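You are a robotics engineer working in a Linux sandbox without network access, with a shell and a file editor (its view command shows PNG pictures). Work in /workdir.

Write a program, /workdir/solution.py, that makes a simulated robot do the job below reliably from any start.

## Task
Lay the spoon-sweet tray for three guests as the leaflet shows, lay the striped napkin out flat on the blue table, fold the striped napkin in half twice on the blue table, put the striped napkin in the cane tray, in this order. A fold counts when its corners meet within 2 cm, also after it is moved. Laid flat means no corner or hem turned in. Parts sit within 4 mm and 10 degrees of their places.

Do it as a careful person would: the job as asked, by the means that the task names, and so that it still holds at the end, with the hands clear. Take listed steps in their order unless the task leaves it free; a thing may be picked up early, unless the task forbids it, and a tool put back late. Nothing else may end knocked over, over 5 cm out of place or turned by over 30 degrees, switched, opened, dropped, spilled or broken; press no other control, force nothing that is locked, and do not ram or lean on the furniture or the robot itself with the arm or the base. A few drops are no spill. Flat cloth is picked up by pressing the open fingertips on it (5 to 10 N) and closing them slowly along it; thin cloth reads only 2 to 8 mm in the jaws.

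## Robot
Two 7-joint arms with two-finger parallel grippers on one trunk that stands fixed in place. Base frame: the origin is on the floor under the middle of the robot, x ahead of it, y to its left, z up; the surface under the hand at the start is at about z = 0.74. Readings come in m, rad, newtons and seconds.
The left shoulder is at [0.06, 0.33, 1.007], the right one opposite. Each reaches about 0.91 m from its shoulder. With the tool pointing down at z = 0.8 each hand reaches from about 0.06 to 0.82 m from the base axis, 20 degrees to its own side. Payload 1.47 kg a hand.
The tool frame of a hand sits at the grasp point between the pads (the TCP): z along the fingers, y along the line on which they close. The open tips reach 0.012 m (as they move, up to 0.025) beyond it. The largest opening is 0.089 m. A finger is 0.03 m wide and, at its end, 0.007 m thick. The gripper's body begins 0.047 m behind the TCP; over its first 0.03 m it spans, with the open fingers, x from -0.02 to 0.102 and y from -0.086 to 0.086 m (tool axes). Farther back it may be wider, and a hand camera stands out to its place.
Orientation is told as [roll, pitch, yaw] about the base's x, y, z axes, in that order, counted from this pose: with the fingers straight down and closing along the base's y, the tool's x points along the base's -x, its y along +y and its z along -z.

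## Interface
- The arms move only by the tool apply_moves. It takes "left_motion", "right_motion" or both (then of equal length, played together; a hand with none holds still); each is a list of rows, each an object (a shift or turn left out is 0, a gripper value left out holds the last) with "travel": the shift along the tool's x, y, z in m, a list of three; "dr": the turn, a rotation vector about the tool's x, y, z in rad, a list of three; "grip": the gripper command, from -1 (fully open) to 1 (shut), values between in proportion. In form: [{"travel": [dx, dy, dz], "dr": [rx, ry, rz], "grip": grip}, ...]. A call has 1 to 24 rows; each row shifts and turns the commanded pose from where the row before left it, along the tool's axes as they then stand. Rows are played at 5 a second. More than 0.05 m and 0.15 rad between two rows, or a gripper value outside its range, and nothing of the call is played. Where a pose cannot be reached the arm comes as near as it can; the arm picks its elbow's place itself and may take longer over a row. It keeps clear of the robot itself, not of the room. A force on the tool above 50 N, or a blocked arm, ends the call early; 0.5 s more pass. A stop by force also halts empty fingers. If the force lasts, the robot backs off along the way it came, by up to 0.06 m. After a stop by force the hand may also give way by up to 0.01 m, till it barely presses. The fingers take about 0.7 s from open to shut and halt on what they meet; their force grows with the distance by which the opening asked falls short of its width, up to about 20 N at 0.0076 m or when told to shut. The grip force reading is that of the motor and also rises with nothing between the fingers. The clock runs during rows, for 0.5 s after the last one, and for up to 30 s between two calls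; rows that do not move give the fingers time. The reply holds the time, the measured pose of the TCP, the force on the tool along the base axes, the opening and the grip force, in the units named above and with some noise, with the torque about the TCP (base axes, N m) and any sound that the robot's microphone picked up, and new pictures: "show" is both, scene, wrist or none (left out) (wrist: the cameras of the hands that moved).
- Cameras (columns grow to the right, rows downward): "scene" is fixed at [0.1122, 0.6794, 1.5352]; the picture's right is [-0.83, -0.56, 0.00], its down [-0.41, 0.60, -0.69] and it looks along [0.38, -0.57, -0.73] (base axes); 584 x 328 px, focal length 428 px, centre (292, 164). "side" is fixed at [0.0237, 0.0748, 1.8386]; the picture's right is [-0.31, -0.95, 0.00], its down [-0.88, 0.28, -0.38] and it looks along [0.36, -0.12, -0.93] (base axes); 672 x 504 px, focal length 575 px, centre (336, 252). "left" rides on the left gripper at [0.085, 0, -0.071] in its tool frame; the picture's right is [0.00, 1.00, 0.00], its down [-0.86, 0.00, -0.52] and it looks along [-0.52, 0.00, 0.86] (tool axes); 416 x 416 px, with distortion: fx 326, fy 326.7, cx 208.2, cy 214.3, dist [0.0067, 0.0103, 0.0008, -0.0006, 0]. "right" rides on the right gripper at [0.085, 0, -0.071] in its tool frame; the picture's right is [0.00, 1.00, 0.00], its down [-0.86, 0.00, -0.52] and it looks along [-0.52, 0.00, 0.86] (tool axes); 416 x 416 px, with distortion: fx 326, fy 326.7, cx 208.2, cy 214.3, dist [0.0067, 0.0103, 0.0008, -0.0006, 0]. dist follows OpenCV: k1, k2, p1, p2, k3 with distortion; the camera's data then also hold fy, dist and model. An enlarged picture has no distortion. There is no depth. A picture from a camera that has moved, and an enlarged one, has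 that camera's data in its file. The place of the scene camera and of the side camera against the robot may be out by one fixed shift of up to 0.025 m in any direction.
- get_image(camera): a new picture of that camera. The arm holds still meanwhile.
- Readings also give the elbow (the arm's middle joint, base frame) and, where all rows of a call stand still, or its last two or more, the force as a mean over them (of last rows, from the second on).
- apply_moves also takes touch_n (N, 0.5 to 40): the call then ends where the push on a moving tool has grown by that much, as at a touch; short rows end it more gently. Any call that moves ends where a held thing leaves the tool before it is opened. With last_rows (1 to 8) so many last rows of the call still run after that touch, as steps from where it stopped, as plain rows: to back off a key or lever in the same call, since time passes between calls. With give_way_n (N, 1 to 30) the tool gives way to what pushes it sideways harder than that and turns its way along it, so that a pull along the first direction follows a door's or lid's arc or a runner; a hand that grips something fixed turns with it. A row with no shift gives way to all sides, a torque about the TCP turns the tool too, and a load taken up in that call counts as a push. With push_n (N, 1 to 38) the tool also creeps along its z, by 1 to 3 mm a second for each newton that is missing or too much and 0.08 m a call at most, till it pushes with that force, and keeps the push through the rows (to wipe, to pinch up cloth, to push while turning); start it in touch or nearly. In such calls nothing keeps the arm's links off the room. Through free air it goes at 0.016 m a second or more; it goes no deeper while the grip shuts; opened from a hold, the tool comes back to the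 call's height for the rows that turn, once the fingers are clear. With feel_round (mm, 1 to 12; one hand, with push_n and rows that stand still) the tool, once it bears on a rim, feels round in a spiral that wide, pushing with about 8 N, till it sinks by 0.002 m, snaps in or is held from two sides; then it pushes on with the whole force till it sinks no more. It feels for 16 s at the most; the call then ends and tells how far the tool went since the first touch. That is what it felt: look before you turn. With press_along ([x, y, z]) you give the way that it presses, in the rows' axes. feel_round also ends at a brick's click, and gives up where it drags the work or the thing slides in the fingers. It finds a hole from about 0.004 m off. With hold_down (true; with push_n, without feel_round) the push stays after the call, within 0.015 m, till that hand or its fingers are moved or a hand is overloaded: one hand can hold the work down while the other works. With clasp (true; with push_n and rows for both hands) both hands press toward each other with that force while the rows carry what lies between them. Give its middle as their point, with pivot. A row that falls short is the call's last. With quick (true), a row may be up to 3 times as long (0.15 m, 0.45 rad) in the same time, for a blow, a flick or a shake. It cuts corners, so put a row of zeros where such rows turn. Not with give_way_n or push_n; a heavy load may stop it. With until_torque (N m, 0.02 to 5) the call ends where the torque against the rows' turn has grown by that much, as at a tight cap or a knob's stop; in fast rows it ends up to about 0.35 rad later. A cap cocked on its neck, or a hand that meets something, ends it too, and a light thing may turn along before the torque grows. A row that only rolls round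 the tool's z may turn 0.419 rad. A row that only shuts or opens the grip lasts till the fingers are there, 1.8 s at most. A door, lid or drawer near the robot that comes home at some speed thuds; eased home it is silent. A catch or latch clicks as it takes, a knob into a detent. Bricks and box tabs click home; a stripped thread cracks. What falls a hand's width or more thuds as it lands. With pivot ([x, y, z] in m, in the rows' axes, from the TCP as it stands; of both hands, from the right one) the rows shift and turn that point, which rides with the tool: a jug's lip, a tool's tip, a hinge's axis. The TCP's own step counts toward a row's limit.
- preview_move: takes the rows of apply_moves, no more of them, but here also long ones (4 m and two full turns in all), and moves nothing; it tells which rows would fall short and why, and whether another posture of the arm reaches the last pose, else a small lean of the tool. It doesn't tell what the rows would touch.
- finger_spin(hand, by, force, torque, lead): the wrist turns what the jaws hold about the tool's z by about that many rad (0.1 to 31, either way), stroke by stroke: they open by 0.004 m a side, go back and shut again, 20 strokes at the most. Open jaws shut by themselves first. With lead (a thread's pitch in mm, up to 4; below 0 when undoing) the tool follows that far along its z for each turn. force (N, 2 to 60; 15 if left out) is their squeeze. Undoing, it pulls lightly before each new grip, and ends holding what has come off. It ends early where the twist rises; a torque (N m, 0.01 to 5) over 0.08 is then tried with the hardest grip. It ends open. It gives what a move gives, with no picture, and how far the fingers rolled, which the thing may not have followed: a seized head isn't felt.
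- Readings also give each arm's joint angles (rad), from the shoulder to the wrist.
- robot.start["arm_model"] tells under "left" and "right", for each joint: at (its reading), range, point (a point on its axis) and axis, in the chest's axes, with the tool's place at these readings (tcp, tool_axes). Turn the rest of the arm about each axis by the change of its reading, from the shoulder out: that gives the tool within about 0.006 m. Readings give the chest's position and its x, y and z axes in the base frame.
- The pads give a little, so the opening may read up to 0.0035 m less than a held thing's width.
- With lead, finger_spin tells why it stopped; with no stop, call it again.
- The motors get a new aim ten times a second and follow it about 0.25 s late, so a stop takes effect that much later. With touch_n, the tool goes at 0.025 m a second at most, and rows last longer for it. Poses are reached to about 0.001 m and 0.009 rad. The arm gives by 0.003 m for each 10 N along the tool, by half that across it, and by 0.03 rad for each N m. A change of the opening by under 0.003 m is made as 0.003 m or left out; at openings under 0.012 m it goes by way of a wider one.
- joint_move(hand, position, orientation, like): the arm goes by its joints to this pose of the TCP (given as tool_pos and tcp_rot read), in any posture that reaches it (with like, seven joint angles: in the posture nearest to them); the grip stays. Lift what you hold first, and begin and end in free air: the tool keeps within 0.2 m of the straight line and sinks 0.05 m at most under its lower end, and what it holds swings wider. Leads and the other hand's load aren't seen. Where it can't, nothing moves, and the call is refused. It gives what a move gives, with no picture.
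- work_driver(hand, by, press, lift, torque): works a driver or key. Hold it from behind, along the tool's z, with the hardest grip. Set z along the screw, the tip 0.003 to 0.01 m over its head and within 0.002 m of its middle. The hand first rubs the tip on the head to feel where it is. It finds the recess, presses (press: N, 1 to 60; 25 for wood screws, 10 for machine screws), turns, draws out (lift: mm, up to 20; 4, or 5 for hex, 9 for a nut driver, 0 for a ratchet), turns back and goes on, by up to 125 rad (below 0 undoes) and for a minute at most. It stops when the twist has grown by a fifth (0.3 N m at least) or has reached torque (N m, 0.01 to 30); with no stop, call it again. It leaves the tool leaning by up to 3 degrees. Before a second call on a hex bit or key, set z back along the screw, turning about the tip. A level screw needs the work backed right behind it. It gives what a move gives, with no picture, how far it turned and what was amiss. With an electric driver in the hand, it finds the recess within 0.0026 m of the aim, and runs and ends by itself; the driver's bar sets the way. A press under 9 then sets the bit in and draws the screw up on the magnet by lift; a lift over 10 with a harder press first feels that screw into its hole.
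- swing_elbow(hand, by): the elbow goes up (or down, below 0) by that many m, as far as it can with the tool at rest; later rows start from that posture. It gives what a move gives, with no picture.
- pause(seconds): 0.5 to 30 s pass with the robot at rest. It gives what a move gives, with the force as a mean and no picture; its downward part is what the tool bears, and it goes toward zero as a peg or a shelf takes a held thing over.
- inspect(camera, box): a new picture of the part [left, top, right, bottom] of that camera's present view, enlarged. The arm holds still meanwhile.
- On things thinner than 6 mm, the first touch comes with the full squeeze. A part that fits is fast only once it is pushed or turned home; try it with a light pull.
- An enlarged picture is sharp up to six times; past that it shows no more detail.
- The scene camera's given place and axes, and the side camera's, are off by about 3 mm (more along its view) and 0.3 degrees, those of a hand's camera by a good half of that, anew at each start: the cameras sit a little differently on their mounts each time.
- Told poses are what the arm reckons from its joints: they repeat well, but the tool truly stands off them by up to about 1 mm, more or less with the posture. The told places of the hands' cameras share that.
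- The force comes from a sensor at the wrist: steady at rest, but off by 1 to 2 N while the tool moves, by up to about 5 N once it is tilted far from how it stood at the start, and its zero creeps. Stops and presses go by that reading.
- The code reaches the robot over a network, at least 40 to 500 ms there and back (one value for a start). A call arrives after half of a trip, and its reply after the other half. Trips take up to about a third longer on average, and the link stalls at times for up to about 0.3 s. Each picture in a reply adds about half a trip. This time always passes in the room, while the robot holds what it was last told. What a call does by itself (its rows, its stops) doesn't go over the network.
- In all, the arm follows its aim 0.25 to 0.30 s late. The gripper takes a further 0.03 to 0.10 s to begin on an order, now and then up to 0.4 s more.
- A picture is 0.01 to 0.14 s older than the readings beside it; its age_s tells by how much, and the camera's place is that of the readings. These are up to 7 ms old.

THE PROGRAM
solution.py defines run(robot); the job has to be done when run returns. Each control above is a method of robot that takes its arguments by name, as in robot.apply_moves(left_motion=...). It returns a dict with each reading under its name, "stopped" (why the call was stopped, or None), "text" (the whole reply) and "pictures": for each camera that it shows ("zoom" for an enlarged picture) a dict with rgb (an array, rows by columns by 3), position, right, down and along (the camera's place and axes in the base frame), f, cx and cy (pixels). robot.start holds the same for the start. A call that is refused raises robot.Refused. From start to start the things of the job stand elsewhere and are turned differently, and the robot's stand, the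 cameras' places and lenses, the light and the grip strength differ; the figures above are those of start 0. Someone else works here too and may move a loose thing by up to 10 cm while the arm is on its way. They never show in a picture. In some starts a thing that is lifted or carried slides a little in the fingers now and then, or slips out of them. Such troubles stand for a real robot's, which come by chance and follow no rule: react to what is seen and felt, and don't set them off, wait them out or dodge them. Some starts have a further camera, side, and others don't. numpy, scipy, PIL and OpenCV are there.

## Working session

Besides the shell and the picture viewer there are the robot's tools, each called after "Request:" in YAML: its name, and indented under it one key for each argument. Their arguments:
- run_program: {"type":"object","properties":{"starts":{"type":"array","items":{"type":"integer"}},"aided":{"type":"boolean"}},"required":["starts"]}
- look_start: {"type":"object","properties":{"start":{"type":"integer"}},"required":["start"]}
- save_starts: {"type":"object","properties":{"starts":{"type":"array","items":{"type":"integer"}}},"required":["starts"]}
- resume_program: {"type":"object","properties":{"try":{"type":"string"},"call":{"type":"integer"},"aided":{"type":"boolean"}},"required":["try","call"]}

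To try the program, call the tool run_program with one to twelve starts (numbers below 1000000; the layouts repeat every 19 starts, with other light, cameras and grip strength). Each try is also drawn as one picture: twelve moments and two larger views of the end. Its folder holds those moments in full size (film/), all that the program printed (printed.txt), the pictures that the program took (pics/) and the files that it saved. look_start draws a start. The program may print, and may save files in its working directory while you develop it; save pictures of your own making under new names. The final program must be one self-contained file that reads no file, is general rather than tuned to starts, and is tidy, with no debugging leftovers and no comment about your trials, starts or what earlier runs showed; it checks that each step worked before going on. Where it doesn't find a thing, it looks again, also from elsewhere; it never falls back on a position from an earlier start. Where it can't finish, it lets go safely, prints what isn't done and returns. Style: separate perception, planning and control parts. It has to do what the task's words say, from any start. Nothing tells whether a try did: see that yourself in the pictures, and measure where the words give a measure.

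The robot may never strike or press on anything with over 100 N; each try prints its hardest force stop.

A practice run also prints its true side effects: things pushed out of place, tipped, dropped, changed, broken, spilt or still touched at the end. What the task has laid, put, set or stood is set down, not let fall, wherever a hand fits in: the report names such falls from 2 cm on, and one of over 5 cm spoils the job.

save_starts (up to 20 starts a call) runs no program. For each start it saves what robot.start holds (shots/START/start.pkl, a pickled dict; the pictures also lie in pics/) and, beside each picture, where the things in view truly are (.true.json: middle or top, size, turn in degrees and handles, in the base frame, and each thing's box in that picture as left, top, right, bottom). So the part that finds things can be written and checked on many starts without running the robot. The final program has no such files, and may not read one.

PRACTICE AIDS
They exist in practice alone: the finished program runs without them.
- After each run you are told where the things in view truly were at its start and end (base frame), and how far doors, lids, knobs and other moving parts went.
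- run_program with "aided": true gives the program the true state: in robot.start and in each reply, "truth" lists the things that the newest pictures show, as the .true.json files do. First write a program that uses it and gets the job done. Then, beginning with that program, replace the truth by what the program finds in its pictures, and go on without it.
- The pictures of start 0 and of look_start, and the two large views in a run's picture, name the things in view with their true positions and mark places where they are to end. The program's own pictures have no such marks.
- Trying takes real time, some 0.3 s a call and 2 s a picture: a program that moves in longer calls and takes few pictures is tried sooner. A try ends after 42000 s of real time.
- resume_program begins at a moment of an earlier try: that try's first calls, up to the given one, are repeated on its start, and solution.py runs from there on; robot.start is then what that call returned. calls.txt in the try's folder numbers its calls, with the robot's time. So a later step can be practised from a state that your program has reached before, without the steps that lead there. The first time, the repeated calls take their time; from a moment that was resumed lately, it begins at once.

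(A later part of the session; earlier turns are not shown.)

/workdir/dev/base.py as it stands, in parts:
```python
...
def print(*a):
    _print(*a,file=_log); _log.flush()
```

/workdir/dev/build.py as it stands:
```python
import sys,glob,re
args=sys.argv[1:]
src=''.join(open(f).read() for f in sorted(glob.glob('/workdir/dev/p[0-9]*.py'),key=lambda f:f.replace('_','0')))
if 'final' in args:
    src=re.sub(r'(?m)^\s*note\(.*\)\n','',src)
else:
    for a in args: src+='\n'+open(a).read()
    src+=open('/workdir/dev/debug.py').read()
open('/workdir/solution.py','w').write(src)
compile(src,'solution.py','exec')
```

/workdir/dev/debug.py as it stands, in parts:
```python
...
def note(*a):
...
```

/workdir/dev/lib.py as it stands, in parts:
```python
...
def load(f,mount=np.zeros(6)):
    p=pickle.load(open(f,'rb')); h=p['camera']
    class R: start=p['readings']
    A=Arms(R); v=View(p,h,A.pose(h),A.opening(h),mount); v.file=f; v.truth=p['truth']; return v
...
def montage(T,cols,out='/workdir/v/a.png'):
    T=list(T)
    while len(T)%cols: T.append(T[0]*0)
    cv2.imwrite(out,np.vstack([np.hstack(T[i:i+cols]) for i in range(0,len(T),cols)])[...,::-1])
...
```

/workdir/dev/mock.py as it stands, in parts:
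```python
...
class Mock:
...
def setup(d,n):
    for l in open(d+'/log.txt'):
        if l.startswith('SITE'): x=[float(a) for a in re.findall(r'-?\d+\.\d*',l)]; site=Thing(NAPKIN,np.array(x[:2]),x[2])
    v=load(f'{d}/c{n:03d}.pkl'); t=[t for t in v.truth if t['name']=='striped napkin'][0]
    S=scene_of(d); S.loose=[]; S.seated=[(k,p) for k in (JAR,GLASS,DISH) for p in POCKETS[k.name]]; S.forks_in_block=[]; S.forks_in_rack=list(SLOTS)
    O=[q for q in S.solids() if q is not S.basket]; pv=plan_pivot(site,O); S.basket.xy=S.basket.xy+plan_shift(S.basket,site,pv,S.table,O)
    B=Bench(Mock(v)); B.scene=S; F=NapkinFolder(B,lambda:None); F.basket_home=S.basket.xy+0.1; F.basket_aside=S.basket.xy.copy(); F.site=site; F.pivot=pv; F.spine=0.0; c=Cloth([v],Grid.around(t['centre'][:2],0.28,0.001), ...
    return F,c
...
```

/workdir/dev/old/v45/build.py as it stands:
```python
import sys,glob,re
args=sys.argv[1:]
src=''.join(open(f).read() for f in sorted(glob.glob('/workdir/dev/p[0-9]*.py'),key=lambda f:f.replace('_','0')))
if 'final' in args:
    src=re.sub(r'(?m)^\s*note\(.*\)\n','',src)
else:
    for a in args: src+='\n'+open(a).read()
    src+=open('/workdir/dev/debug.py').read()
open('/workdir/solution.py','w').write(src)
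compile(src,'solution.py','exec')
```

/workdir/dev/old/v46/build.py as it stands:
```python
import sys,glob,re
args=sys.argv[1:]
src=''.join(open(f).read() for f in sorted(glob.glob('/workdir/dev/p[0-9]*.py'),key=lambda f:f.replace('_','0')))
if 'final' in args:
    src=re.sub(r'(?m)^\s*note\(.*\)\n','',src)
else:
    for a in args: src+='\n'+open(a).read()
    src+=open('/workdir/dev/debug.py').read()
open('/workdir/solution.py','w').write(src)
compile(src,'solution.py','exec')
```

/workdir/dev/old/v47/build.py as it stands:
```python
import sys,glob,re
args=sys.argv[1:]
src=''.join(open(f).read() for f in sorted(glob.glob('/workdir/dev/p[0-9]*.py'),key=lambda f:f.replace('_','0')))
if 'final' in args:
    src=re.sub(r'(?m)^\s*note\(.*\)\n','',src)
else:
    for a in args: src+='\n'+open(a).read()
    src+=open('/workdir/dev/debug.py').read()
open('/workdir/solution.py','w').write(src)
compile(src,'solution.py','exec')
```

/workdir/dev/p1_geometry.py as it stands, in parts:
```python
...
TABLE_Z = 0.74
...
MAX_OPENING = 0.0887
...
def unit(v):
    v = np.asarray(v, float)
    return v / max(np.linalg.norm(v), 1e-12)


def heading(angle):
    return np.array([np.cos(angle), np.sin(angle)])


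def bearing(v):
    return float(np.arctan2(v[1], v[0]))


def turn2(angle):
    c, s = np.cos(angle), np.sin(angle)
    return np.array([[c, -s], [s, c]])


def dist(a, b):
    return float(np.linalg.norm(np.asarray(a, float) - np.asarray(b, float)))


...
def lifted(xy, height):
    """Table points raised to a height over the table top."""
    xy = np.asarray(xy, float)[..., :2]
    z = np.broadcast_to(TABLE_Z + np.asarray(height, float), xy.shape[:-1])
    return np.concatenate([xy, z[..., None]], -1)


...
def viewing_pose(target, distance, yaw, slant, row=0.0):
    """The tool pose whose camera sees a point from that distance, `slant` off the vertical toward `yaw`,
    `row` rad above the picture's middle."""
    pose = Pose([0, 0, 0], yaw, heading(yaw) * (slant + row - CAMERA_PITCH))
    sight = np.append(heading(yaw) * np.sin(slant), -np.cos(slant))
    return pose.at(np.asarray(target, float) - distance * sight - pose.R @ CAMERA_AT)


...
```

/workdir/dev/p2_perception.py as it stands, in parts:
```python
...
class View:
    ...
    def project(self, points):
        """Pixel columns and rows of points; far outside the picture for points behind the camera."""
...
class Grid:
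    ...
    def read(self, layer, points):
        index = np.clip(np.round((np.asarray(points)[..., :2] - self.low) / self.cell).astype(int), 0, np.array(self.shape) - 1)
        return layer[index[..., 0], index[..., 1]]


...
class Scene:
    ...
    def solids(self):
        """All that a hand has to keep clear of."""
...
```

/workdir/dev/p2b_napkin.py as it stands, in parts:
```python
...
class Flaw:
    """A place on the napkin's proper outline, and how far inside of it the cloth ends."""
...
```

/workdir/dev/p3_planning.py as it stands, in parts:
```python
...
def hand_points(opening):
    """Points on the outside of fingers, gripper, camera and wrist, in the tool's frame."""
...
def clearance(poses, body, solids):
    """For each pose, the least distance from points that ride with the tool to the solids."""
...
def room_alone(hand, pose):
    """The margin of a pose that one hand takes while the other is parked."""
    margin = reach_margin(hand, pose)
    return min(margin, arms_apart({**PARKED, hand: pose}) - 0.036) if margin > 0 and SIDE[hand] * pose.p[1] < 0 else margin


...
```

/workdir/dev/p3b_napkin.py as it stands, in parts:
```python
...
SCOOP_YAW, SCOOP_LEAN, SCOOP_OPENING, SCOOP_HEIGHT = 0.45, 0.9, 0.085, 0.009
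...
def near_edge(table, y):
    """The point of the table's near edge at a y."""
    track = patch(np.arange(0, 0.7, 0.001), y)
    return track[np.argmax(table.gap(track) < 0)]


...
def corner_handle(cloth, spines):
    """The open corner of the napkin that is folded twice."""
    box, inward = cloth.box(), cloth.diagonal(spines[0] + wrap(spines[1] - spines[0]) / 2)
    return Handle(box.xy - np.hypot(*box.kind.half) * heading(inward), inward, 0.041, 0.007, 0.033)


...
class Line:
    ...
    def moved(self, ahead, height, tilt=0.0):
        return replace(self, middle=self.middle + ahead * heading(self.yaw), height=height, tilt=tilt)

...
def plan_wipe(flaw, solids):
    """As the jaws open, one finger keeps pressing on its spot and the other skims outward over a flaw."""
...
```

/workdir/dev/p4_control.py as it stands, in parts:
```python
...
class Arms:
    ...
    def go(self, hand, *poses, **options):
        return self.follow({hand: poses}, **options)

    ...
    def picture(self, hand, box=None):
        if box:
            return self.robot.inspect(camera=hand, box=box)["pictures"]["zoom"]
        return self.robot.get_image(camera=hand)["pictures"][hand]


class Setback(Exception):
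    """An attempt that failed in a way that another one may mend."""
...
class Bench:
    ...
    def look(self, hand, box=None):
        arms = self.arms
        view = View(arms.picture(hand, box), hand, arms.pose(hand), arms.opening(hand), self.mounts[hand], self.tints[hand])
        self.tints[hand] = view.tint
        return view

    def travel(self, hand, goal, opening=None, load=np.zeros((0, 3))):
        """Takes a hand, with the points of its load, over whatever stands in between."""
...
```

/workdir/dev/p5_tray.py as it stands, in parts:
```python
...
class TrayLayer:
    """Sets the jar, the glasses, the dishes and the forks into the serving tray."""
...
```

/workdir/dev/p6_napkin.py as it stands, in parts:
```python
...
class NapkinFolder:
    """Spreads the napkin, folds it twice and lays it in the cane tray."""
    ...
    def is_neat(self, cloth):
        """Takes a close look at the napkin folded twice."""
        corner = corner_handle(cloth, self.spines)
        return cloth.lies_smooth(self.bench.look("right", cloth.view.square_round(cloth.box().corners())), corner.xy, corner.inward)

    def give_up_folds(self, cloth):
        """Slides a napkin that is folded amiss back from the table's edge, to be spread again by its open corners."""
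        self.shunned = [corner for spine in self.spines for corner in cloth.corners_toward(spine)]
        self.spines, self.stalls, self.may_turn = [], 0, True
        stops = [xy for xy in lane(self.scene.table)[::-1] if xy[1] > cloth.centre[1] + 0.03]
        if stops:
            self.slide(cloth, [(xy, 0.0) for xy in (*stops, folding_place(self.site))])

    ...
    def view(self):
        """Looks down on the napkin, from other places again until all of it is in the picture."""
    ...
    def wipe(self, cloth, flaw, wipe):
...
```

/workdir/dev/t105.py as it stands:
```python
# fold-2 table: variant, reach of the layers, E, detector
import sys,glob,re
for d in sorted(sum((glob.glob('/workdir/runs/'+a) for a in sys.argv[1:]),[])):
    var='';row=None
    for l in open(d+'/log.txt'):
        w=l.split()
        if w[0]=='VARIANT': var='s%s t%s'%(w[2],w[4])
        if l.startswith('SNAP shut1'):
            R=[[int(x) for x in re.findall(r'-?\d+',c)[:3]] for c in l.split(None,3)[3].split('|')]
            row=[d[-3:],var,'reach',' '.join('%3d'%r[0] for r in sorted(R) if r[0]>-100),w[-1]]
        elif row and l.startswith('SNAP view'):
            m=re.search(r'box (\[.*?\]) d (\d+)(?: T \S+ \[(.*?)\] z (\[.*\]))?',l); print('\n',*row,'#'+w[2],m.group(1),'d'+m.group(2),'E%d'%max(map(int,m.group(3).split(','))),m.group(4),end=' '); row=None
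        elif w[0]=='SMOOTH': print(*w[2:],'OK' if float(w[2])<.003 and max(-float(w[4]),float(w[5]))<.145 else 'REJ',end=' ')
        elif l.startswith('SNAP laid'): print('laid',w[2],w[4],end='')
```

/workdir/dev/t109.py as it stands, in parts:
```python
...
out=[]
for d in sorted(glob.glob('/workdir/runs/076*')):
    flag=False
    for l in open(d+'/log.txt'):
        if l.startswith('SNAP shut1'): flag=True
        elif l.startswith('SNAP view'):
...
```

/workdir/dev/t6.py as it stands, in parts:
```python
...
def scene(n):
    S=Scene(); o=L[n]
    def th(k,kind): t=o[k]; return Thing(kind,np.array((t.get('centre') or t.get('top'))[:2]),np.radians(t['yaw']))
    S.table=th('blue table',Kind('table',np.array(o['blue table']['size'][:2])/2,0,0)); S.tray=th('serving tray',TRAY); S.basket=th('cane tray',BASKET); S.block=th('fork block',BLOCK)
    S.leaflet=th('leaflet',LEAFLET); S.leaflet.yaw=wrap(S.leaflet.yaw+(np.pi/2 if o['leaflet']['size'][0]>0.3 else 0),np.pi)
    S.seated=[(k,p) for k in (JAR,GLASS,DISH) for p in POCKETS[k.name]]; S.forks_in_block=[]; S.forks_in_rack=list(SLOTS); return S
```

```bash
cd /workdir/dev; ls /workdir/runs | sed 's/_.*//' | uniq -c | tail -9; cat t91.py | head -40; python3 t105.py '076*' | cut -c1-170; grep -n "pic right" /workdir/runs/076_start330/log.txt | tail -5 | cut -c1-250
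```

```text
      1 070
      1 071
     12 072
      1 073
     12 074
      1 075
     12 076
      1 077
     12 078
# corners through the folds, in the cloth's own frame: a = beyond the end/open edge of fold 2, b = beyond the open side of fold 1, z
import sys,glob,re,pickle
from lib import *
from t5 import scene_of
for d in sorted(glob.glob('/workdir/runs/'+sys.argv[1])):
    on=False; rows=[]
    for l in open(d+'/log.txt'):
        w=l.split()
        if w[0]=='FOLD': on=True; ref=None; print(d[-3:])
        if w[0] in('TUG','SPAN','ALL'): on=False
        if on and w[0]=='SNAP' and w[1] in('view','laid'):
            n=int(w[2] if w[1]=='view' else w[3]); p=pickle.load(open(f'{d}/c{n:03d}.pkl','rb')); t=[t for t in p['truth'] if t['name']=='striped napkin']
            if not t: continue
            C=np.array(t[0]['own_corners']); c=np.array(t[0]['centre']); E=max(dist(u,v) for u in C for v in C)
            if E>0.1:
                k=np.argsort(-(C[:,:2]@heading(0.9))); far,near=k[:2],k[2:]
                if ref is None: order=[*far[np.argsort(C[far,2])],*near[np.argsort(-C[near,2])]]; ref=1
                A=unit((C[far].mean(0)-C[near].mean(0))[:2]); Bv=turn2(np.pi/2)@A
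                R=np.c_[np.abs((C-c)[:,:2]@A)-0.135,(C-c)[:,:2]@Bv-0.0675,C[:,2]-0.74]
            else:
                m=C[order[0]]; yaw=bearing((m-c)[:2])-np.pi/4
                R=np.c_[(C-m)[:,:2]@turn2(yaw),C[:,2]-0.74]
            print('  %4d'%n,*['%4.0f%4.0f%4.0f|'%tuple(1000*r) for r in R[order]],'E%.0f'%(1000*E) if E<0.1 else '')

 323 s1 t0 reach  16  23 w2.0 #188 [142 144] d4 E9 [3 8 1 2] 0.0007 shade -0.04 0.03 OK 
 330 s0 t0 reach   5   7 w1.9 #253 [144 144] d10 E12 [11 10  5  1] 0.0000 shade -0.05 0.04 OK 
 331 s0 t0 reach  20  22 w2.4 #144 [143 145] d6 E18 [1 1 1 1] 0.0838 shade -0.01 0.10 REJ 
 331 s0 t0 reach  16  23 w2.4 #242 [146 147] d15 E17 [2 1 8 1] 0.0002 shade -0.04 0.06 OK 
 331 s0 t0 reach  14  23 w2.0 #458 [141 143] d4 E9 [12 10  8 12] 0.0000 shade -0.03 0.07 OK 
 331 s0 t0 reach   8  21 w2.4 #583 [145 146] d7 E17 [ 2 10  5  4] 0.0000 shade -0.10 0.10 OK laid True E17
 335 s1 t1 reach  20  21 w1.9 #132 [144 146] d6 E9 [1 2 3 1] 0.0003 shade -0.00 0.06 OK 
 335 s1 t1 reach  17  23 w1.9 #260 [141 147] d5 E11 [2 3 4 7] 0.0000 shade -0.04 0.04 OK 
 335 s1 t1 reach  17  18 w1.9 #373 [145 145] d4 E8 [2 2 8 1] 0.0016 shade -0.00 0.07 OK 
 335 s1 t1 reach  12  20 w1.9 #478 [145 154] d9 E22 [ 2  3 18  1] 0.0019 shade -0.11 0.04 OK laid True E16
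 341 s1 t0 reach  20  24 w2.0 #340 [144 145] d7 E15 [2 1 8 1] 0.1112 shade -0.01 0.09 REJ 
 341 s1 t0 reach  15  19 w2.0 #666 [144 144] d9 E15 [13  2 10 10] 0.0003 shade -0.07 0.01 OK laid True E16
 343 s0 t1 reach  -3  20 w2.1 #402 [144 145] d2 E25 [14 17  1  7] 0.0011 shade -0.28 0.03 REJ 
 343 s0 t1 reach  15  20 w2.1 #590 [142 144] d2 E18 [ 1 18 17 11] 0.0020 shade -0.22 0.05 REJ 
 343 s0 t1 reach  -2  15 w2.1 #735 [141 146] d3 E18 [ 8  4  3 16] 0.0000 shade -0.05 0.05 OK laid True E21
 345 s1 t1 reach  18  25 w2.2 #220 [145 146] d6 E16 [8 4 1 7] 0.0000 shade -0.00 0.10 OK 
 357 s1 t1 reach  14  25 w2.5 #414 [141 144] d3 E17 [ 1  2  7 16] 0.0000 shade -0.18 0.08 REJ 
 357 s1 t1 reach  18  21 w2.0 #644 [141 145] d4 E12 [ 9 11 12  1] 0.0012 shade -0.04 0.06 OK laid True E11
 358 s0 t1 reach  14  19 w2.0 #146 [143 145] d3 E15 [7 0 2 2] 0.0000 shade -0.01 0.08 OK 
 358 s0 t1 reach  13  20 w2.0 #506 [144 144] d2 E12 [ 1 10 12  9] 0.0012 shade -0.07 0.08 OK laid True E11
 370 s1 t0 reach   1  25 w2.6 #266 [142 143] d4 E23 [ 8 15  1  5] 0.0001 shade -0.20 0.02 REJ 
 370 s1 t0 reach  19  22 w1.9 #459 [142 145] d9 E10 [3 2 1 4] 0.0000 shade -0.09 0.04 OK laid True E13
 371 s0 t1 reach  10  12 w2.4 #254 [141 145] d15 E11 [11  1  4  4] 0.0000 shade -0.08 0.07 OK 
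 371 s0 t1 reach  15  19 w2.0 #507 [142 144] d9 E20 [14 15 21  1] 0.0000 shade -0.12 0.02 OK laid True E18
 372 s0 t0 reach  20  24 w2.0 #188 [143 145] d2 E28 [19 26  1  2] 0.0776 shade -0.20 0.02 REJ 
523:  #385 pic right look<come_over<pinch_up [[0.461,-0.256,0.741],[0.64,-0.247,0.754],[0.641,-0.281,0.742],[0.649,-0.249,0.746]] 0.28
534:  #395 pic right look<view<_timed_view [[0.457,-0.401,0.741],[0.61,-0.208,0.761],[0.633,-0.141,0.746],[0.5,-0.197,0.748]] 0.42
546:  #398 pic right look<come_over<pinch_up [[0.457,-0.401,0.741],[0.61,-0.208,0.761],[0.633,-0.141,0.746],[0.5,-0.197,0.748]] 0.42
562:  #412 pic right look<find_basket<slide_basket [[0.535,-0.408,0.741],[0.47,-0.163,0.757],[0.424,-0.109,0.747],[0.461,-0.188,0.748]] 0.25
573:  #421 pic right look<find_basket<slide_basket [[0.423,-0.413,0.741],[0.475,-0.165,0.755],[0.426,-0.107,0.748],[0.461,-0.188,0.748]] 0.23
```

```bash
cd /workdir/dev; cat > t110.py <<'EOF'
# signed corner offsets by layer: A bottom (lower far), B (upper far), C (upper near), D top (lower near)
import sys,glob,re,pickle
from lib import *
def truth(d,n):
    p=pickle.load(open(f'{d}/c{n:03d}.pkl','rb')); t=[t for t in p['truth'] or [] if t['name']=='striped napkin']
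    return (np.array(t[0]['own_corners']),np.array(t[0]['centre'])) if t else (None,None)
ROWS=[]
for d in sorted(sum((glob.glob('/workdir/runs/'+a) for a in sys.argv[1:]),[])):
    on=False; last=None; var=''
    for l in open(d+'/log.txt'):
        w=l.split()
        if w[0]=='VARIANT' and len(w)>4: var='s%s t%s'%(w[2],w[4])
        if w[0]=='FOLD':
            on=True; yaw=float(re.search(r' y(\S+)',l)[1]); C,c=last; lower=set(np.argsort(C[:,:2]@heading(yaw))[2:]); once=[]; twice=[]
        if w[0] in('TUG','SPAN'): on=False
        if w[0]=='SNAP' and w[1]=='view':
            last=C,c=truth(d,int(w[2]))
            if not on or C is None: continue
            E=max(dist(u,v) for u in C for v in C)
            if E>0.1: once.append(last)
            elif not twice and once:
                twice.append(last); C1,c1=once[-1]; k=np.argsort(-(C1[:,:2]@heading(0.45))); far,near=list(k[:2]),list(k[2:])
                far.sort(key=lambda i:i not in lower); near.sort(key=lambda i:i in lower); o=far+near; out=[]
                for C1,c1 in (once[0],once[-1]):
                    A=unit((C1[far].mean(0)-C1[near].mean(0))[:2]); Q=np.c_[C1[o,:2]@turn2(bearing(A)),C1[o,2]]
                    out+=[*(Q[0]-Q[1])[:2],Q[1,2]-.74,*((Q[3]-Q[2])[:2]*(-1,1))]
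                Q=np.c_[C[o,:2]@turn2(bearing(A)),C[o,2]-.74]; m=Q.mean(0)*(1,1,0); out+=list((Q-m).ravel())+[E]
                i,j=max(itertools.combinations(range(4),2),key=lambda p:dist(Q[p[0]],Q[p[1]]))
                ROWS.append(1000*np.array(out)); print(d[-12:-9],d[-3:],var,'A-B%4.0f%4.0f z%2.0f D-C%4.0f%4.0f >%4.0f%4.0f z%2.0f,%4.0f%4.0f | A%4.0f%4.0f%3.0f B%4.0f%4.0f%3.0f C%4.0f%4.0f%3.0f D%4.0f%4.0f%3.0f E%2.0f'%tuple(ROWS[-1]),'ABCD'[i]+'ABCD'[j])
R=np.array(ROWS); print(np.round(np.median(R,0))); print(np.round(R.std(0)))
EOF
python3 t110.py '072*' '074*' '076*'
```

```text
072 311  A-B   4   2 z 7 D-C -12  -1 >   3   2 z 7,  -9  -1 | A   7  -1  1 B   4  -2  6 C   1   1 14 D -11   2 10 E20 AD
072 312  A-B   2  -1 z 8 D-C  -8  -1 >   3  -1 z 9,  -9  -2 | A  13  -1  1 B  11   1  9 C  -1   6 19 D -23  -6 20 E41 AD
072 312  A-B  12   7 z11 D-C  -2   4 >  12   6 z11,  -3   3 | A   9   1  4 B   0  -3  7 C  -2  -1  6 D  -7   3  9 E17 AD
072 316  A-B  -5   1 z 1 D-C   2   0 >  -4   2 z 1,   1  -3 | A   2   0  1 B   7  -2  1 C  -5   2  2 D  -4   0  6 E12 BD
072 321  A-B   7  -0 z 2 D-C -18 -17 >   6   1 z 2, -14 -14 | A   7   2  1 B   1   2  2 C   8  -0  8 D -17  -3  6 E25 CD
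072 322  A-B   3   4 z 3 D-C  -0   1 >   2   4 z 3,  -9  -5 | A   8   3  1 B   6  -0  3 C   2   4  7 D -15  -6 16 E29 AD
072 324  A-B  -6   1 z 1 D-C   6  -0 >  -4   1 z 1,   5   0 | A   4  -2  1 B  10  -2  1 C  -7   1  6 D  -7   3 10 E19 BD
072 326  A-B  10  -2 z 5 D-C -20 -11 >  10  -2 z 5, -16 -10 | A  13   2  1 B   4   6  5 C  12   1  9 D -29  -9  4 E43 AD
072 328  A-B  -1   6 z10 D-C  10 -24 >  -1   5 z10,  12 -20 | A  -3   6  1 B  -1  -1  8 C   3   4 10 D   0  -9  8 E17 AD
072 334  A-B   3   1 z 2 D-C   3  -4 >   3   2 z 2,  -5  -7 | A   6   1  1 B   4  -1  2 C  -5   1  2 D  -6  -1 15 E19 AD
074 320  A-B   5  -1 z 8 D-C  -4  -2 >   5  -1 z 8,  -4  -1 | A   2  -3  1 B  -1  -2  6 C   5   2  7 D  -6   3  9 E13 AD
074 325  A-B   3   4 z 4 D-C  -1  11 >   3   4 z 5,  -6   9 | A   3   2  2 B   1  -2  3 C   7  -0 10 D -12   1 11 E19 CD
074 325  A-B   0   0 z 2 D-C  10   7 >   1   0 z 2,   9   6 | A   1   2  1 B   4   1  1 C  -3  -5  8 D  -3   2 13 E14 BD
074 327  A-B   7   1 z 2 D-C  -5   1 >   8   1 z 2,  -4   0 | A   3  -1  1 B  -3  -2  2 C   6   1  6 D  -6   2  4 E12 CD
074 327  A-B  -8   3 z 2 D-C   8   1 >  -8   3 z 2,   7   0 | A  -0   5  1 B  12  -1  1 C  -6  -4  5 D  -6  -0  6 E19 BD
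074 329  A-B   7   5 z11 D-C   1   2 >   7   5 z11,  -3   1 | A   3   1  4 B  -3  -3 11 C   3   1 13 D  -2   2 13 E10 AD
074 333  A-B   6   0 z 2 D-C   0   1 >   6   0 z 2,  -0   1 | A   2   0  1 B  -2   1  1 C   3  -3  6 D  -4   1  6 E 8 BC
074 336  A-B   1   1 z 2 D-C  -2  -1 >   1   0 z 2,  -3  -1 | A   4   2  1 B   3   2  2 C   3  -2 16 D -10  -2 19 E23 AD
074 338  A-B  -5   2 z 3 D-C   6   1 >  -5   1 z 3,   4  -0 | A  -4   1  2 B   1  -1  2 C   0   1  2 D   3   0 11 E12 AD
074 340  A-B -10  -1 z 1 D-C   5  -4 > -10  -0 z 1,   1  -4 | A  -7   2  1 B   3   3  1 C   5  -1  9 D  -1  -4 14 E16 AD
074 347  A-B   2   2 z 2 D-C   0  -1 >   2   2 z 2,  -4  -2 | A   1  -0  1 B   0  -2  2 C   4  -1  2 D  -6   2 10 E13 CD
074 347  A-B   3   6 z 9 D-C   6  -0 >   4   5 z 8,  -3  -6 | A   7   2  1 B   5  -1  2 C   1   2 11 D -13  -3 21 E29 AD
074 353  A-B  -4   3 z 2 D-C   3   9 >  -4   3 z 2,   1   7 | A  -3   7  1 B   3   3  1 C   1 -11 13 D  -2   2 10 E22 AC
074 356  A-B  -7  -1 z 2 D-C   2 -15 >  -6  -0 z 2,   2 -12 | A  -5   0  1 B   1   0  2 C   8  -3  5 D  -5   2  5 E14 AC
074 356  A-B   3  -4 z18 D-C  -1  -4 >   4  -4 z18,  -2  -4 | A   1  -4  8 B   0   2 13 C   3   5 15 D  -3  -3 14 E12 AC
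076 323 s1 t0 A-B   1   1 z 4 D-C  -3   1 >  -0   1 z 4,  -6   0 | A  -1   0  1 B  -0  -0  2 C   4  -1  3 D  -3   1  8 E 9 CD
076 330 s0 t0 A-B   1   6 z 5 D-C   6   4 >   1   6 z 6,   5   3 | A   3   1  1 B   3  -4  5 C  -3   0 10 D  -3   2 11 E12 AD
076 331 s0 t0 A-B  -6   3 z 3 D-C   2   5 >  -7   3 z 3,   2   4 | A  -9   4  1 B  -3   1  1 C   7  -4  1 D   6  -0  1 E18 AC
076 331 s0 t0 A-B  -3  -1 z 6 D-C  -2   3 >  -3  -1 z 5,  -3   3 | A  -7   0  1 B  -5   2  2 C   9  -3  1 D   4   0  8 E17 AC
076 331 s0 t0 A-B   2  -4 z10 D-C  -5   1 >   3  -3 z 9,  -6   0 | A   1  -3  8 B  -0   1 10 C   4  -0 12 D  -5   2 12 E 9 CD
076 331 s0 t0 A-B   5   1 z 4 D-C  -7   6 >   4   2 z 4,  -9   3 | A  -1   2  2 B  -4   3  4 C  10  -6  5 D  -5   1 10 E17 CD
076 335 s1 t1 A-B  -4   2 z 2 D-C   2   1 >  -4   2 z 3,   2   0 | A  -5   0  1 B  -1  -1  1 C   4  -0  2 D   3   1  3 E 9 AC
076 335 s1 t1 A-B   2   0 z 7 D-C  -4   4 >   2  -0 z 8,  -5   4 | A   1  -3  2 B  -0  -2  3 C   3   0  4 D  -4   5  7 E11 AD
076 335 s1 t1 A-B   0   3 z 2 D-C   6   3 >  -0   4 z 2,   4  -0 | A  -1  -1  1 B  -1  -3  2 C   0   1  2 D   1   2  8 E 8 BD
076 335 s1 t1 A-B   0   1 z 2 D-C   3   2 >   0   1 z 2,   2   2 | A   2  -4  1 B   2  -4  2 C   2   1  3 D  -6   7 18 E22 AD
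076 341 s1 t0 A-B  -7   2 z 2 D-C  -0   1 >  -7   2 z 2,  -4  -2 | A  -7   2  1 B  -1   0  2 C   7  -3  1 D   1   0  8 E15 AC
076 341 s1 t0 A-B  -6  11 z12 D-C   2  -0 >  -6  10 z11,   1  -0 | A  -4   7  2 B   4  -2 10 C   3  -4 10 D  -3  -1 13 E15 AC
076 343 s0 t1 A-B  14   8 z15 D-C  -4   0 >  13   8 z15,  -9  -5 | A   6   4  1 B  -4  -0  7 C   9   3 14 D -11  -7 17 E25 AD
076 343 s0 t1 A-B  12   8 z15 D-C  -0   2 >  11   8 z15,  -1  -2 | A   4   2  1 B  -6  -4 11 C   2   1 17 D  -1   1 18 E18 AD
076 343 s0 t1 A-B  -0   3 z 7 D-C   0  -2 >  -0   4 z 7,  -4  -8 | A   2   1  3 B   3  -0  4 C   4   4  8 D  -9  -4 16 E18 AD
076 345 s1 t1 A-B  10   3 z 9 D-C  -4   1 >  10   3 z 9,  -4  -1 | A  -0  -2  1 B  -7  -2  4 C   8   1  8 D  -0   3  7 E16 BC
076 357 s1 t1 A-B   1   1 z 2 D-C  -1  -2 >   0   1 z 2,  -2  -2 | A   2  -0  1 B   2  -0  2 C   2   0  7 D  -6   1 16 E17 AD
076 357 s1 t1 A-B   0   2 z11 D-C   3   1 >  -1   3 z11,   3   0 | A  -2   1  1 B  -3  -0  9 C   3  -1 11 D   2  -0 12 E12 AD
076 358 s0 t1 A-B  -9  -0 z 2 D-C  -0   0 >  -9   1 z 3,   1  -3 | A  -9  -1  0 B   0  -0  2 C   6   0  2 D   3   1  7 E15 AC
076 358 s0 t1 A-B  10   4 z11 D-C  -5  -3 >   9   4 z11,  -5  -4 | A   3   1  1 B  -3  -3  9 C   5   2 12 D  -5   0 10 E12 AD
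076 370 s1 t0 A-B  10   3 z17 D-C  -2  -3 >  10   3 z16, -11  -7 | A   5   2  1 B  -2   2  5 C   8   1  8 D -11  -6 15 E23 AD
076 370 s1 t0 A-B   0   0 z 2 D-C   1  -1 >   0   0 z 2,  -0   0 | A   1   4  1 B   1   4  2 C   2  -4  3 D  -4  -4  4 E10 AD
076 371 s0 t1 A-B   0  -1 z 3 D-C   9   4 >   0  -1 z 2,   8   3 | A   3  -1  1 B   4   0  4 C  -6  -2  4 D  -1   2 11 E11 AD
076 371 s0 t1 A-B  -7  -5 z 8 D-C   4  -0 >  -9  -5 z 8,   1  -2 | A  -1  -1  1 B   5   0 14 C  -0   1 15 D  -4   0 21 E20 AD
076 372 s0 t0 A-B  -3  -3 z 3 D-C  -1 -10 >  -3  -2 z 4,  -0  -9 | A  -3   2  1 B  -0   4  2 C   4   3 19 D  -1 -10 26 E28 BD
[ 1.  1.  4.  0.  0.  1.  2.  4. -2. -1.  1.  1.  1.  1. -0.  2.  3.  0.  8. -4.  1. 10. 16.]
[6. 3. 5. 6. 6. 6. 3. 4. 6. 5. 5. 2. 1. 4. 2. 4. 4. 3. 5. 6. 4. 5. 7.]
```

```bash
cd /workdir/dev; cat > t111.py <<'EOF'
# come_over pictures of twice-folded napkins, cropped at the open corner
import re
from lib import *
T=[]
for d in sorted(glob.glob('/workdir/runs/076*')):
    seen=None
    for l in open(d+'/log.txt'):
        if l.startswith('SNAP shut1'): seen=0
        m=re.match(r'  #(\d+) pic right look<come_over<slide',l)
        if m and seen==0:
            seen=1; v=load(f'{d}/c{int(m[1]):03d}.pkl'); t=[t for t in v.truth if t['name']=='striped napkin']
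            if not t: continue
            C=np.array(t[0]['own_corners']); uv=v.project(C); c=uv.mean(0); r=np.linalg.norm(C.mean(0)-v.eye); s=250/(0.08/r*326)
            im=cv2.warpAffine(v.picture['rgb'],np.array([[s,0,125-s*c[0]],[0,s,125-s*c[1]]]),(250,250),flags=cv2.INTER_CUBIC)
            for q in (uv-c)*s+125: cv2.circle(im,tuple(q.astype(int).tolist()),1,(0,160,0),-1)
            cv2.putText(im,'%s E%.0f'%(d[-3:],1000*max(dist(a,b) for a in C for b in C)),(4,14),0,.5,(255,255,0),1); T.append(im)
montage(T[:24],6)
EOF
python3 t111.py; grep -n "BASKET =" -A4 p2_perception.py
```

```text
182:BASKET = Kind("cane tray", (0.095, 0.095), 0.0, 0.022, (0.35, 3.0), 0.5, np.pi / 2,
183-              [frames([(0, 0)], (0.095, 0.095), COOLER, 0.022, 0.008, wall=True)])
184-LEAFLET = Kind("leaflet", (0.1, 0.21), 0.0, 0.0, (0.25, 3.0), 0.25, 2 * np.pi,
185-               [Edge(np.array([(-0.1, y) for y in np.linspace(-0.205, 0.205, 60)]), np.tile((-1.0, 0.0), (60, 1)),
186-                     np.array([-0.2, -0.4, -0.4]), 0.002)])
```

View /workdir/v/a.png

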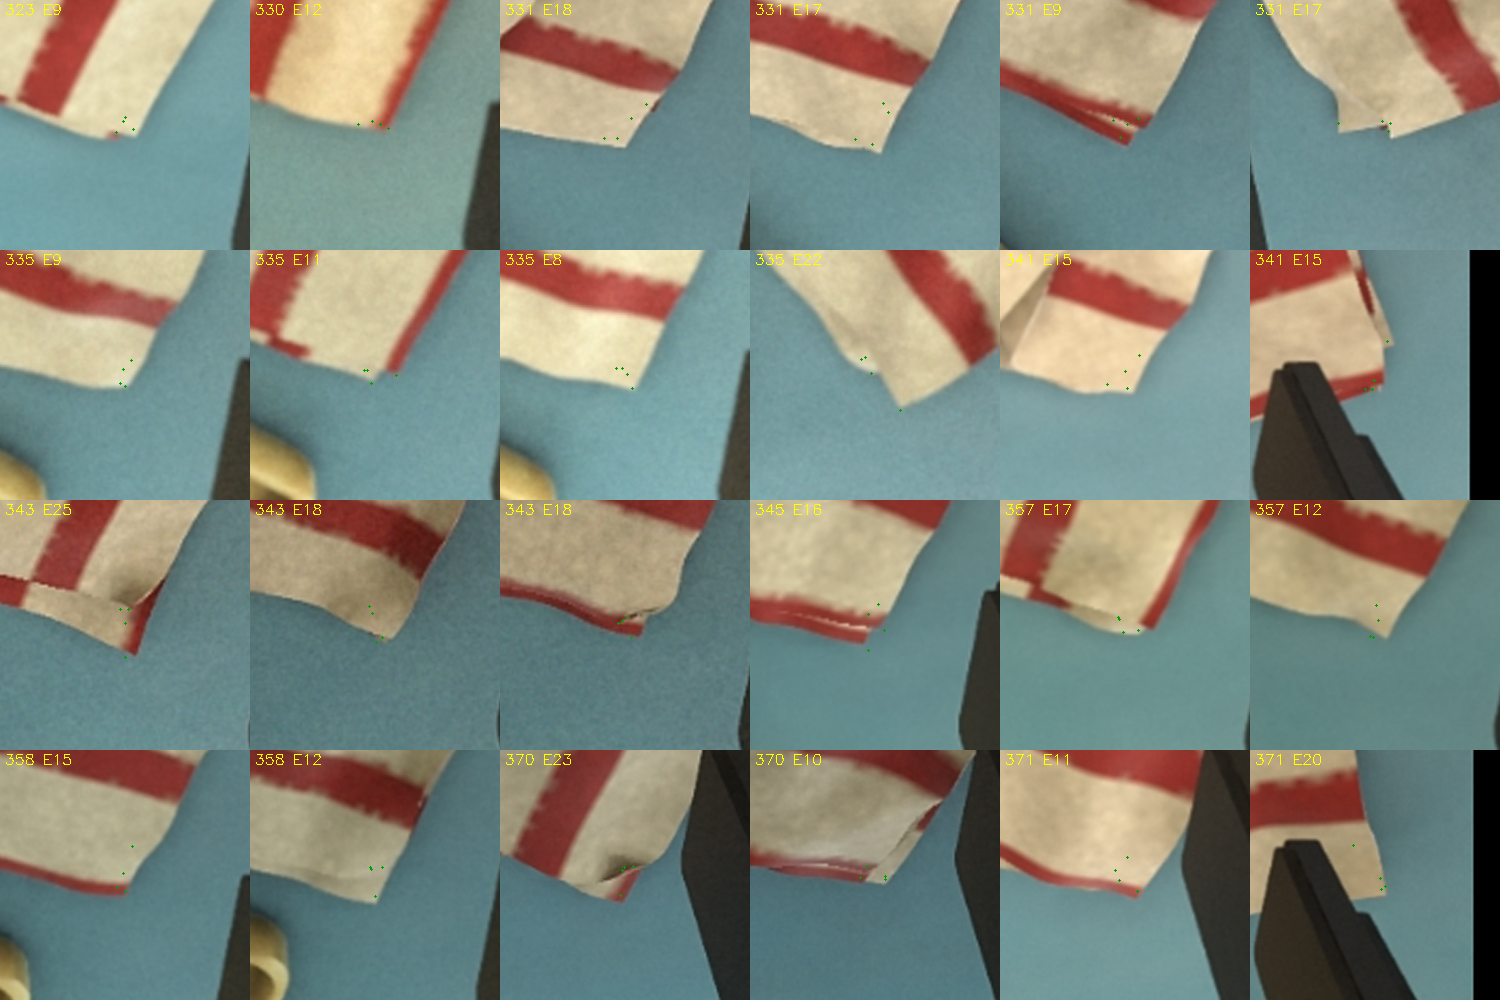

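```bash
cd /workdir/dev; cat > xq.py <<'EOF'
LIMIT = 60 * 60
TrayLayer.lay = lambda self: None
TrayLayer.straighten_forks = lambda self: None
Q = np.pi / 4
FULL = [(0, 0.1), (0, 0.5), (0, 0.9), (0, 1.3), (Q, 1.3), (2 * Q, 1.3), (-Q, 1.3), (-2 * Q, 1.3), (-3 * Q, 1.3), (4 * Q, 1.3), (3 * Q, 1.3)]
def true_corners(F):
    t = [t for t in F.arms.robot.truth or [] if t['name'] == 'striped napkin']
    return np.array(t[0]['own_corners']) if t else None
def true_E(F):
    C = true_corners(F); return 0.0 if C is None else max(dist(u, v) for u in C for v in C)
def close_ups(F, tag, xy, inward, wanted, floor=0.0):
    body, got = hand_points(MAX_OPENING), []
    for aside, slant in wanted:
        pose = viewing_pose(lifted(xy + 0.012 * heading(inward), floor + 0.006), 0.22, inward + aside, slant)
        low = (pose.p + body @ pose.R.T)[:, 2].min() - TABLE_Z
        room, clear = room_alone('right', pose), clearance([pose], body, F.scene.solids())[0]
        if room < 0.005 or clear < 0.008 or low < 0.025: got.append('skip(%.1f,%.1f)' % (aside, slant)); continue
        F.bench.travel('right', pose, MAX_OPENING)
        if dist(F.arms.pose('right').p, pose.p) > 0.012: got.append('short(%.1f,%.1f)' % (aside, slant)); continue
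        F.bench.look('right', [208 - 66, 214 - 66, 208 + 66, 214 + 66]); got.append('%d(%.1f,%.1f)' % (F.arms.robot.n, aside, slant))
    note('CLOSE', tag, '%.4f %.4f %.3f' % (*xy, inward), 'E%.0f' % (1000 * true_E(F)), *got)
    F.arms.go('right', F.arms.pose('right').moved(up=0.06))
_neat = NapkinFolder.is_neat
def _neat2(self, cloth):
    ok = _neat(self, cloth); corner = corner_handle(cloth, self.spines)
    close_ups(self, 'twice', corner.xy, corner.inward, FULL)
    if true_E(self) > 0.0125:
        flaw = Flaw(corner.xy, -heading(corner.inward), 0.01); wipe = plan_wipe(flaw, self.scene.solids())
        if wipe.margin > 0:
            self.wipe(None, flaw, wipe); self.wiped = []
            fresh = self.view(); cloth.__dict__.update(fresh.__dict__); ok = _neat(self, cloth); corner = corner_handle(cloth, self.spines)
            close_ups(self, 'wiped', corner.xy, corner.inward, FULL)
    return ok
NapkinFolder.is_neat = _neat2
_stow = NapkinFolder.stow
def _stow2(self, cloth):
    if _time.time() - _T0 > 47 * 60:
        _stow(self, cloth); C = true_corners(self)
        if C is not None: close_ups(self, 'tray', C.mean(0)[:2], bearing(self.scene.basket.xy - C.mean(0)[:2]), [(0, 0.1), (0, 0.5), (0, 0.8), (2 * Q, 1.0), (-2 * Q, 1.0), (4 * Q, 1.1)], 0.005)
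        return
    note('ALL DONE'); self.nearly_flat = 0; self.give_up_folds(cloth); raise Setback('again')
NapkinFolder.stow = _stow2
_give = NapkinFolder.give_up_folds
def _give2(self, cloth):
    twice = len(self.spines) == 2
    try: _give(self, cloth)
    finally: self.stalls = 3 * twice
NapkinFolder.give_up_folds = _give2
EOF
cat > t112.py <<'EOF'
# mock check of xq.py on the twice-folded states of run 076
from mock import *
import time as _time
g=NapkinFolder.view.__globals__; g.update(_time=_time,_T0=_time.time()); exec(open('xq.py').read(),g)
Mock.inspect=lambda s,camera,box:{'pictures':{'zoom':s.v.picture}}
for s,n in ((323,188),(330,253),(331,242),(335,132),(341,666),(343,590),(345,220),(357,414),(358,146),(370,459),(371,254),(372,188)):
    F,c=setup('/workdir/runs/076_start%d'%s,n)[:2]; F.arms.robot.truth=c.view.truth if hasattr(c.view,'truth') else None
    F.spines=[SCOOP_YAW-np.pi/2,SCOOP_YAW+np.pi]; print(s,near_edge(F.scene.table,-.2)[0],c.view.picture['cx'],c.view.picture['cy']); F.is_neat(c)
EOF
OMP_NUM_THREADS=1 python3 t112.py 2>&1 | grep -v "^SMOOTH\|wiped" | cut -c1-230; sed -n 125,150p p3_planning.py
```

```text
323 0.233 208.2 214.3
CLOSE twice 0.4531 -0.4035 -1.928 E9 1(0.0,0.1) 2(0.0,0.5) 3(0.0,0.9) 4(0.0,1.3) 5(0.8,1.3) skip(1.6,1.3) 6(-0.8,1.3) 7(-1.6,1.3) 8(-2.4,1.3) 9(3.1,1.3) 10(2.4,1.3)
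330 0.333 208.2 214.3
CLOSE twice 0.5522 -0.4070 -1.877 E12 1(0.0,0.1) 2(0.0,0.5) 3(0.0,0.9) 4(0.0,1.3) 5(0.8,1.3) skip(1.6,1.3) skip(-0.8,1.3) skip(-1.6,1.3) skip(-2.4,1.3) 7(3.1,1.3) 8(2.4,1.3)
331 0.329 208.2 214.3
CLOSE twice 0.5590 -0.3754 -1.913 E17 1(0.0,0.1) 2(0.0,0.5) 3(0.0,0.9) 4(0.0,1.3) 5(0.8,1.3) skip(1.6,1.3) skip(-0.8,1.3) skip(-1.6,1.3) 7(-2.4,1.3) 8(3.1,1.3) 9(2.4,1.3)
WIPE right Flaw(xy=array([ 0.559 , -0.3754]), outward=array([0.3357, 0.942 ]), depth=0.01) 0.036958829522880585
335 0.281 208.2 214.3
CLOSE twice 0.5022 -0.3763 -1.868 E9 1(0.0,0.1) 2(0.0,0.5) 3(0.0,0.9) 4(0.0,1.3) 5(0.8,1.3) skip(1.6,1.3) 6(-0.8,1.3) skip(-1.6,1.3) 7(-2.4,1.3) 8(3.1,1.3) 9(2.4,1.3)
341 0.281 208.2 214.3
CLOSE twice 0.4958 -0.4012 -1.893 E15 1(0.0,0.1) 2(0.0,0.5) 3(0.0,0.9) 4(0.0,1.3) 5(0.8,1.3) skip(1.6,1.3) 6(-0.8,1.3) skip(-1.6,1.3) 7(-2.4,1.3) 8(3.1,1.3) 9(2.4,1.3)
WIPE right Flaw(xy=array([ 0.4958, -0.4012]), outward=array([0.3162, 0.9487]), depth=0.01) 0.028933155543453538
343 0.329 208.2 214.3
CLOSE twice 0.5475 -0.4111 -1.920 E18 1(0.0,0.1) 2(0.0,0.5) 3(0.0,0.9) 4(0.0,1.3) 5(0.8,1.3) skip(1.6,1.3) skip(-0.8,1.3) skip(-1.6,1.3) 7(-2.4,1.3) 8(3.1,1.3) 9(2.4,1.3)
WIPE right Flaw(xy=array([ 0.5475, -0.4111]), outward=array([0.3422, 0.9396]), depth=0.01) 0.03645719076683308
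345 0.28 208.2 214.3
CLOSE twice 0.5109 -0.3993 -1.912 E16 1(0.0,0.1) 2(0.0,0.5) 3(0.0,0.9) 4(0.0,1.3) 5(0.8,1.3) skip(1.6,1.3) skip(-0.8,1.3) skip(-1.6,1.3) 7(-2.4,1.3) 8(3.1,1.3) 9(2.4,1.3)
WIPE right Flaw(xy=array([ 0.5109, -0.3993]), outward=array([0.3349, 0.9423]), depth=0.01) 0.03071926201505599
357 0.332 208.2 214.3
CLOSE twice 0.5517 -0.4090 -1.923 E17 1(0.0,0.1) 2(0.0,0.5) 3(0.0,0.9) 4(0.0,1.3) 5(0.8,1.3) skip(1.6,1.3) skip(-0.8,1.3) skip(-1.6,1.3) 7(-2.4,1.3) 8(3.1,1.3) 9(2.4,1.3)
WIPE right Flaw(xy=array([ 0.5517, -0.409 ]), outward=array([0.3451, 0.9386]), depth=0.01) 0.03699179405757916
358 0.28 208.2 214.3
CLOSE twice 0.5036 -0.4042 -1.893 E15 1(0.0,0.1) 2(0.0,0.5) 3(0.0,0.9) 4(0.0,1.3) 5(0.8,1.3) skip(1.6,1.3) 6(-0.8,1.3) skip(-1.6,1.3) 7(-2.4,1.3) 8(3.1,1.3) 9(2.4,1.3)
WIPE right Flaw(xy=array([ 0.5036, -0.4042]), outward=array([0.3162, 0.9487]), depth=0.01) 0.01855560309248276
370 0.176 208.2 214.3
CLOSE twice 0.4387 -0.3982 -1.830 E10 1(0.0,0.1) 2(0.0,0.5) 3(0.0,0.9) 4(0.0,1.3) 5(0.8,1.3) skip(1.6,1.3) 6(-0.8,1.3) 7(-1.6,1.3) 8(-2.4,1.3) 9(3.1,1.3) 10(2.4,1.3)
371 0.17500000000000002 208.2 214.3
CLOSE twice 0.3975 -0.4074 -1.888 E11 1(0.0,0.1) 2(0.0,0.5) 3(0.0,0.9) 4(0.0,1.3) 5(0.8,1.3) skip(1.6,1.3) 6(-0.8,1.3) 7(-1.6,1.3) 8(-2.4,1.3) 9(3.1,1.3) 10(2.4,1.3)
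372 0.18 208.2 214.3
CLOSE twice 0.4056 -0.4054 -1.924 E28 1(0.0,0.1) 2(0.0,0.5) 3(0.0,0.9) 4(0.0,1.3) 5(0.8,1.3) skip(1.6,1.3) 6(-0.8,1.3) 7(-1.6,1.3) 8(-2.4,1.3) 9(3.1,1.3) 10(2.4,1.3)
WIPE right Flaw(xy=array([ 0.4056, -0.4054]), outward=array([0.3462, 0.9382]), depth=0.01) 0.019075947904728913
        line[i] = pose.moved(unit(out) * max(nearest - np.linalg.norm(out), 0))
    height = min(start.height, goal.height)
    while height < 0.36 and clearance([pose.at_height(height) for pose in line], body, solids).min() < margin:
        height += 0.01
    first, last = max(start.height, height), max(goal.height, height)
    across = [line[i].at_height(first + (last - first) * i / (count - 1)) for i in (*range(0, count - 1, 6), count - 1)]
    return across + [goal]


def bare_spot(near, radius, scene):
    """The nearest place on the table with nothing within a radius."""
    spots = near + patch(*[np.arange(-0.4, 0.4, 0.01)] * 2)
    room = np.min([-scene.table.gap(spots), np.linalg.norm(spots - scene.napkin, axis=1) - 0.14,
                   *(solid.gap(spots) for solid in scene.solids())], 0)
    return spots[(np.linalg.norm(spots - near, axis=1) + 100 * np.maximum(radius - room, 0)).argmin()]


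def righting_poses(part, way, top_ahead):
    """The pose that grips a fallen part near its top, and the one that holds it upright from there.
    The part lies along a way; the hand's camera is on that side and dips the less of the two turns."""
    first, last = RIGHTING_LEANS[::-1] if top_ahead else RIGHTING_LEANS
    xy = part.xy + heading(way) * (part.kind.half[0] - 0.02) * (1 if top_ahead else -1)
    return (Pose(lifted(xy, 0.032), way + np.pi, first * heading(way)),
            Pose(lifted(xy, 2 * part.kind.half[0] - 0.02), way + np.pi, last * heading(way)))
```

```bash
cd /workdir/dev; python3 - <<'EOF'
import re
s=open('xq.py').read()
s=re.sub(r'FULL = .*','FULL = [(0, 0.1), (0, 0.5), (0, 0.9), (Q, 0.9), (Q, 1.3), (0, 1.3), (-0.4, 1.3), (-0.6, 0.9), (-3 * Q, 1.3), (4 * Q, 1.3), (3 * Q, 1.3)]',s)
open('xq.py','w').write(s)
EOF
OMP_NUM_THREADS=1 python3 t112.py 2>&1 | grep "twice\|Error" | cut -c35-230; python3 build.py xv.py xq.py
```

```text
E9 1(0.0,0.1) 2(0.0,0.5) 3(0.0,0.9) 4(0.8,0.9) 5(0.8,1.3) 6(0.0,1.3) 7(-0.4,1.3) 8(-0.6,0.9) 9(-2.4,1.3) 10(3.1,1.3) 11(2.4,1.3)
E12 1(0.0,0.1) 2(0.0,0.5) 3(0.0,0.9) 4(0.8,0.9) 5(0.8,1.3) 6(0.0,1.3) 7(-0.4,1.3) 8(-0.6,0.9) skip(-2.4,1.3) 10(3.1,1.3) 11(2.4,1.3)
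E17 1(0.0,0.1) 2(0.0,0.5) 3(0.0,0.9) 4(0.8,0.9) 5(0.8,1.3) 6(0.0,1.3) 7(-0.4,1.3) 8(-0.6,0.9) 9(-2.4,1.3) 10(3.1,1.3) 11(2.4,1.3)
E9 1(0.0,0.1) 2(0.0,0.5) 3(0.0,0.9) 4(0.8,0.9) 5(0.8,1.3) 6(0.0,1.3) 7(-0.4,1.3) 8(-0.6,0.9) 9(-2.4,1.3) 10(3.1,1.3) 11(2.4,1.3)
E15 1(0.0,0.1) 2(0.0,0.5) 3(0.0,0.9) 4(0.8,0.9) 5(0.8,1.3) 6(0.0,1.3) 7(-0.4,1.3) 8(-0.6,0.9) 9(-2.4,1.3) 10(3.1,1.3) 11(2.4,1.3)
E18 1(0.0,0.1) 2(0.0,0.5) 3(0.0,0.9) 4(0.8,0.9) 5(0.8,1.3) 6(0.0,1.3) 7(-0.4,1.3) 8(-0.6,0.9) 9(-2.4,1.3) 10(3.1,1.3) 11(2.4,1.3)
E16 1(0.0,0.1) 2(0.0,0.5) 3(0.0,0.9) 4(0.8,0.9) 5(0.8,1.3) 6(0.0,1.3) 7(-0.4,1.3) 8(-0.6,0.9) 9(-2.4,1.3) 10(3.1,1.3) 11(2.4,1.3)
E17 1(0.0,0.1) 2(0.0,0.5) 3(0.0,0.9) 4(0.8,0.9) 5(0.8,1.3) 6(0.0,1.3) 7(-0.4,1.3) 8(-0.6,0.9) 9(-2.4,1.3) 10(3.1,1.3) 11(2.4,1.3)
E15 1(0.0,0.1) 2(0.0,0.5) 3(0.0,0.9) 4(0.8,0.9) 5(0.8,1.3) 6(0.0,1.3) 7(-0.4,1.3) 8(-0.6,0.9) 9(-2.4,1.3) 10(3.1,1.3) 11(2.4,1.3)
E10 1(0.0,0.1) 2(0.0,0.5) 3(0.0,0.9) 4(0.8,0.9) 5(0.8,1.3) 6(0.0,1.3) 7(-0.4,1.3) 8(-0.6,0.9) 9(-2.4,1.3) 10(3.1,1.3) 11(2.4,1.3)
E11 1(0.0,0.1) 2(0.0,0.5) 3(0.0,0.9) 4(0.8,0.9) 5(0.8,1.3) 6(0.0,1.3) 7(-0.4,1.3) 8(-0.6,0.9) 9(-2.4,1.3) 10(3.1,1.3) 11(2.4,1.3)
E28 1(0.0,0.1) 2(0.0,0.5) 3(0.0,0.9) 4(0.8,0.9) 5(0.8,1.3) 6(0.0,1.3) 7(-0.4,1.3) 8(-0.6,0.9) 9(-2.4,1.3) 10(3.1,1.3) 11(2.4,1.3)
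```

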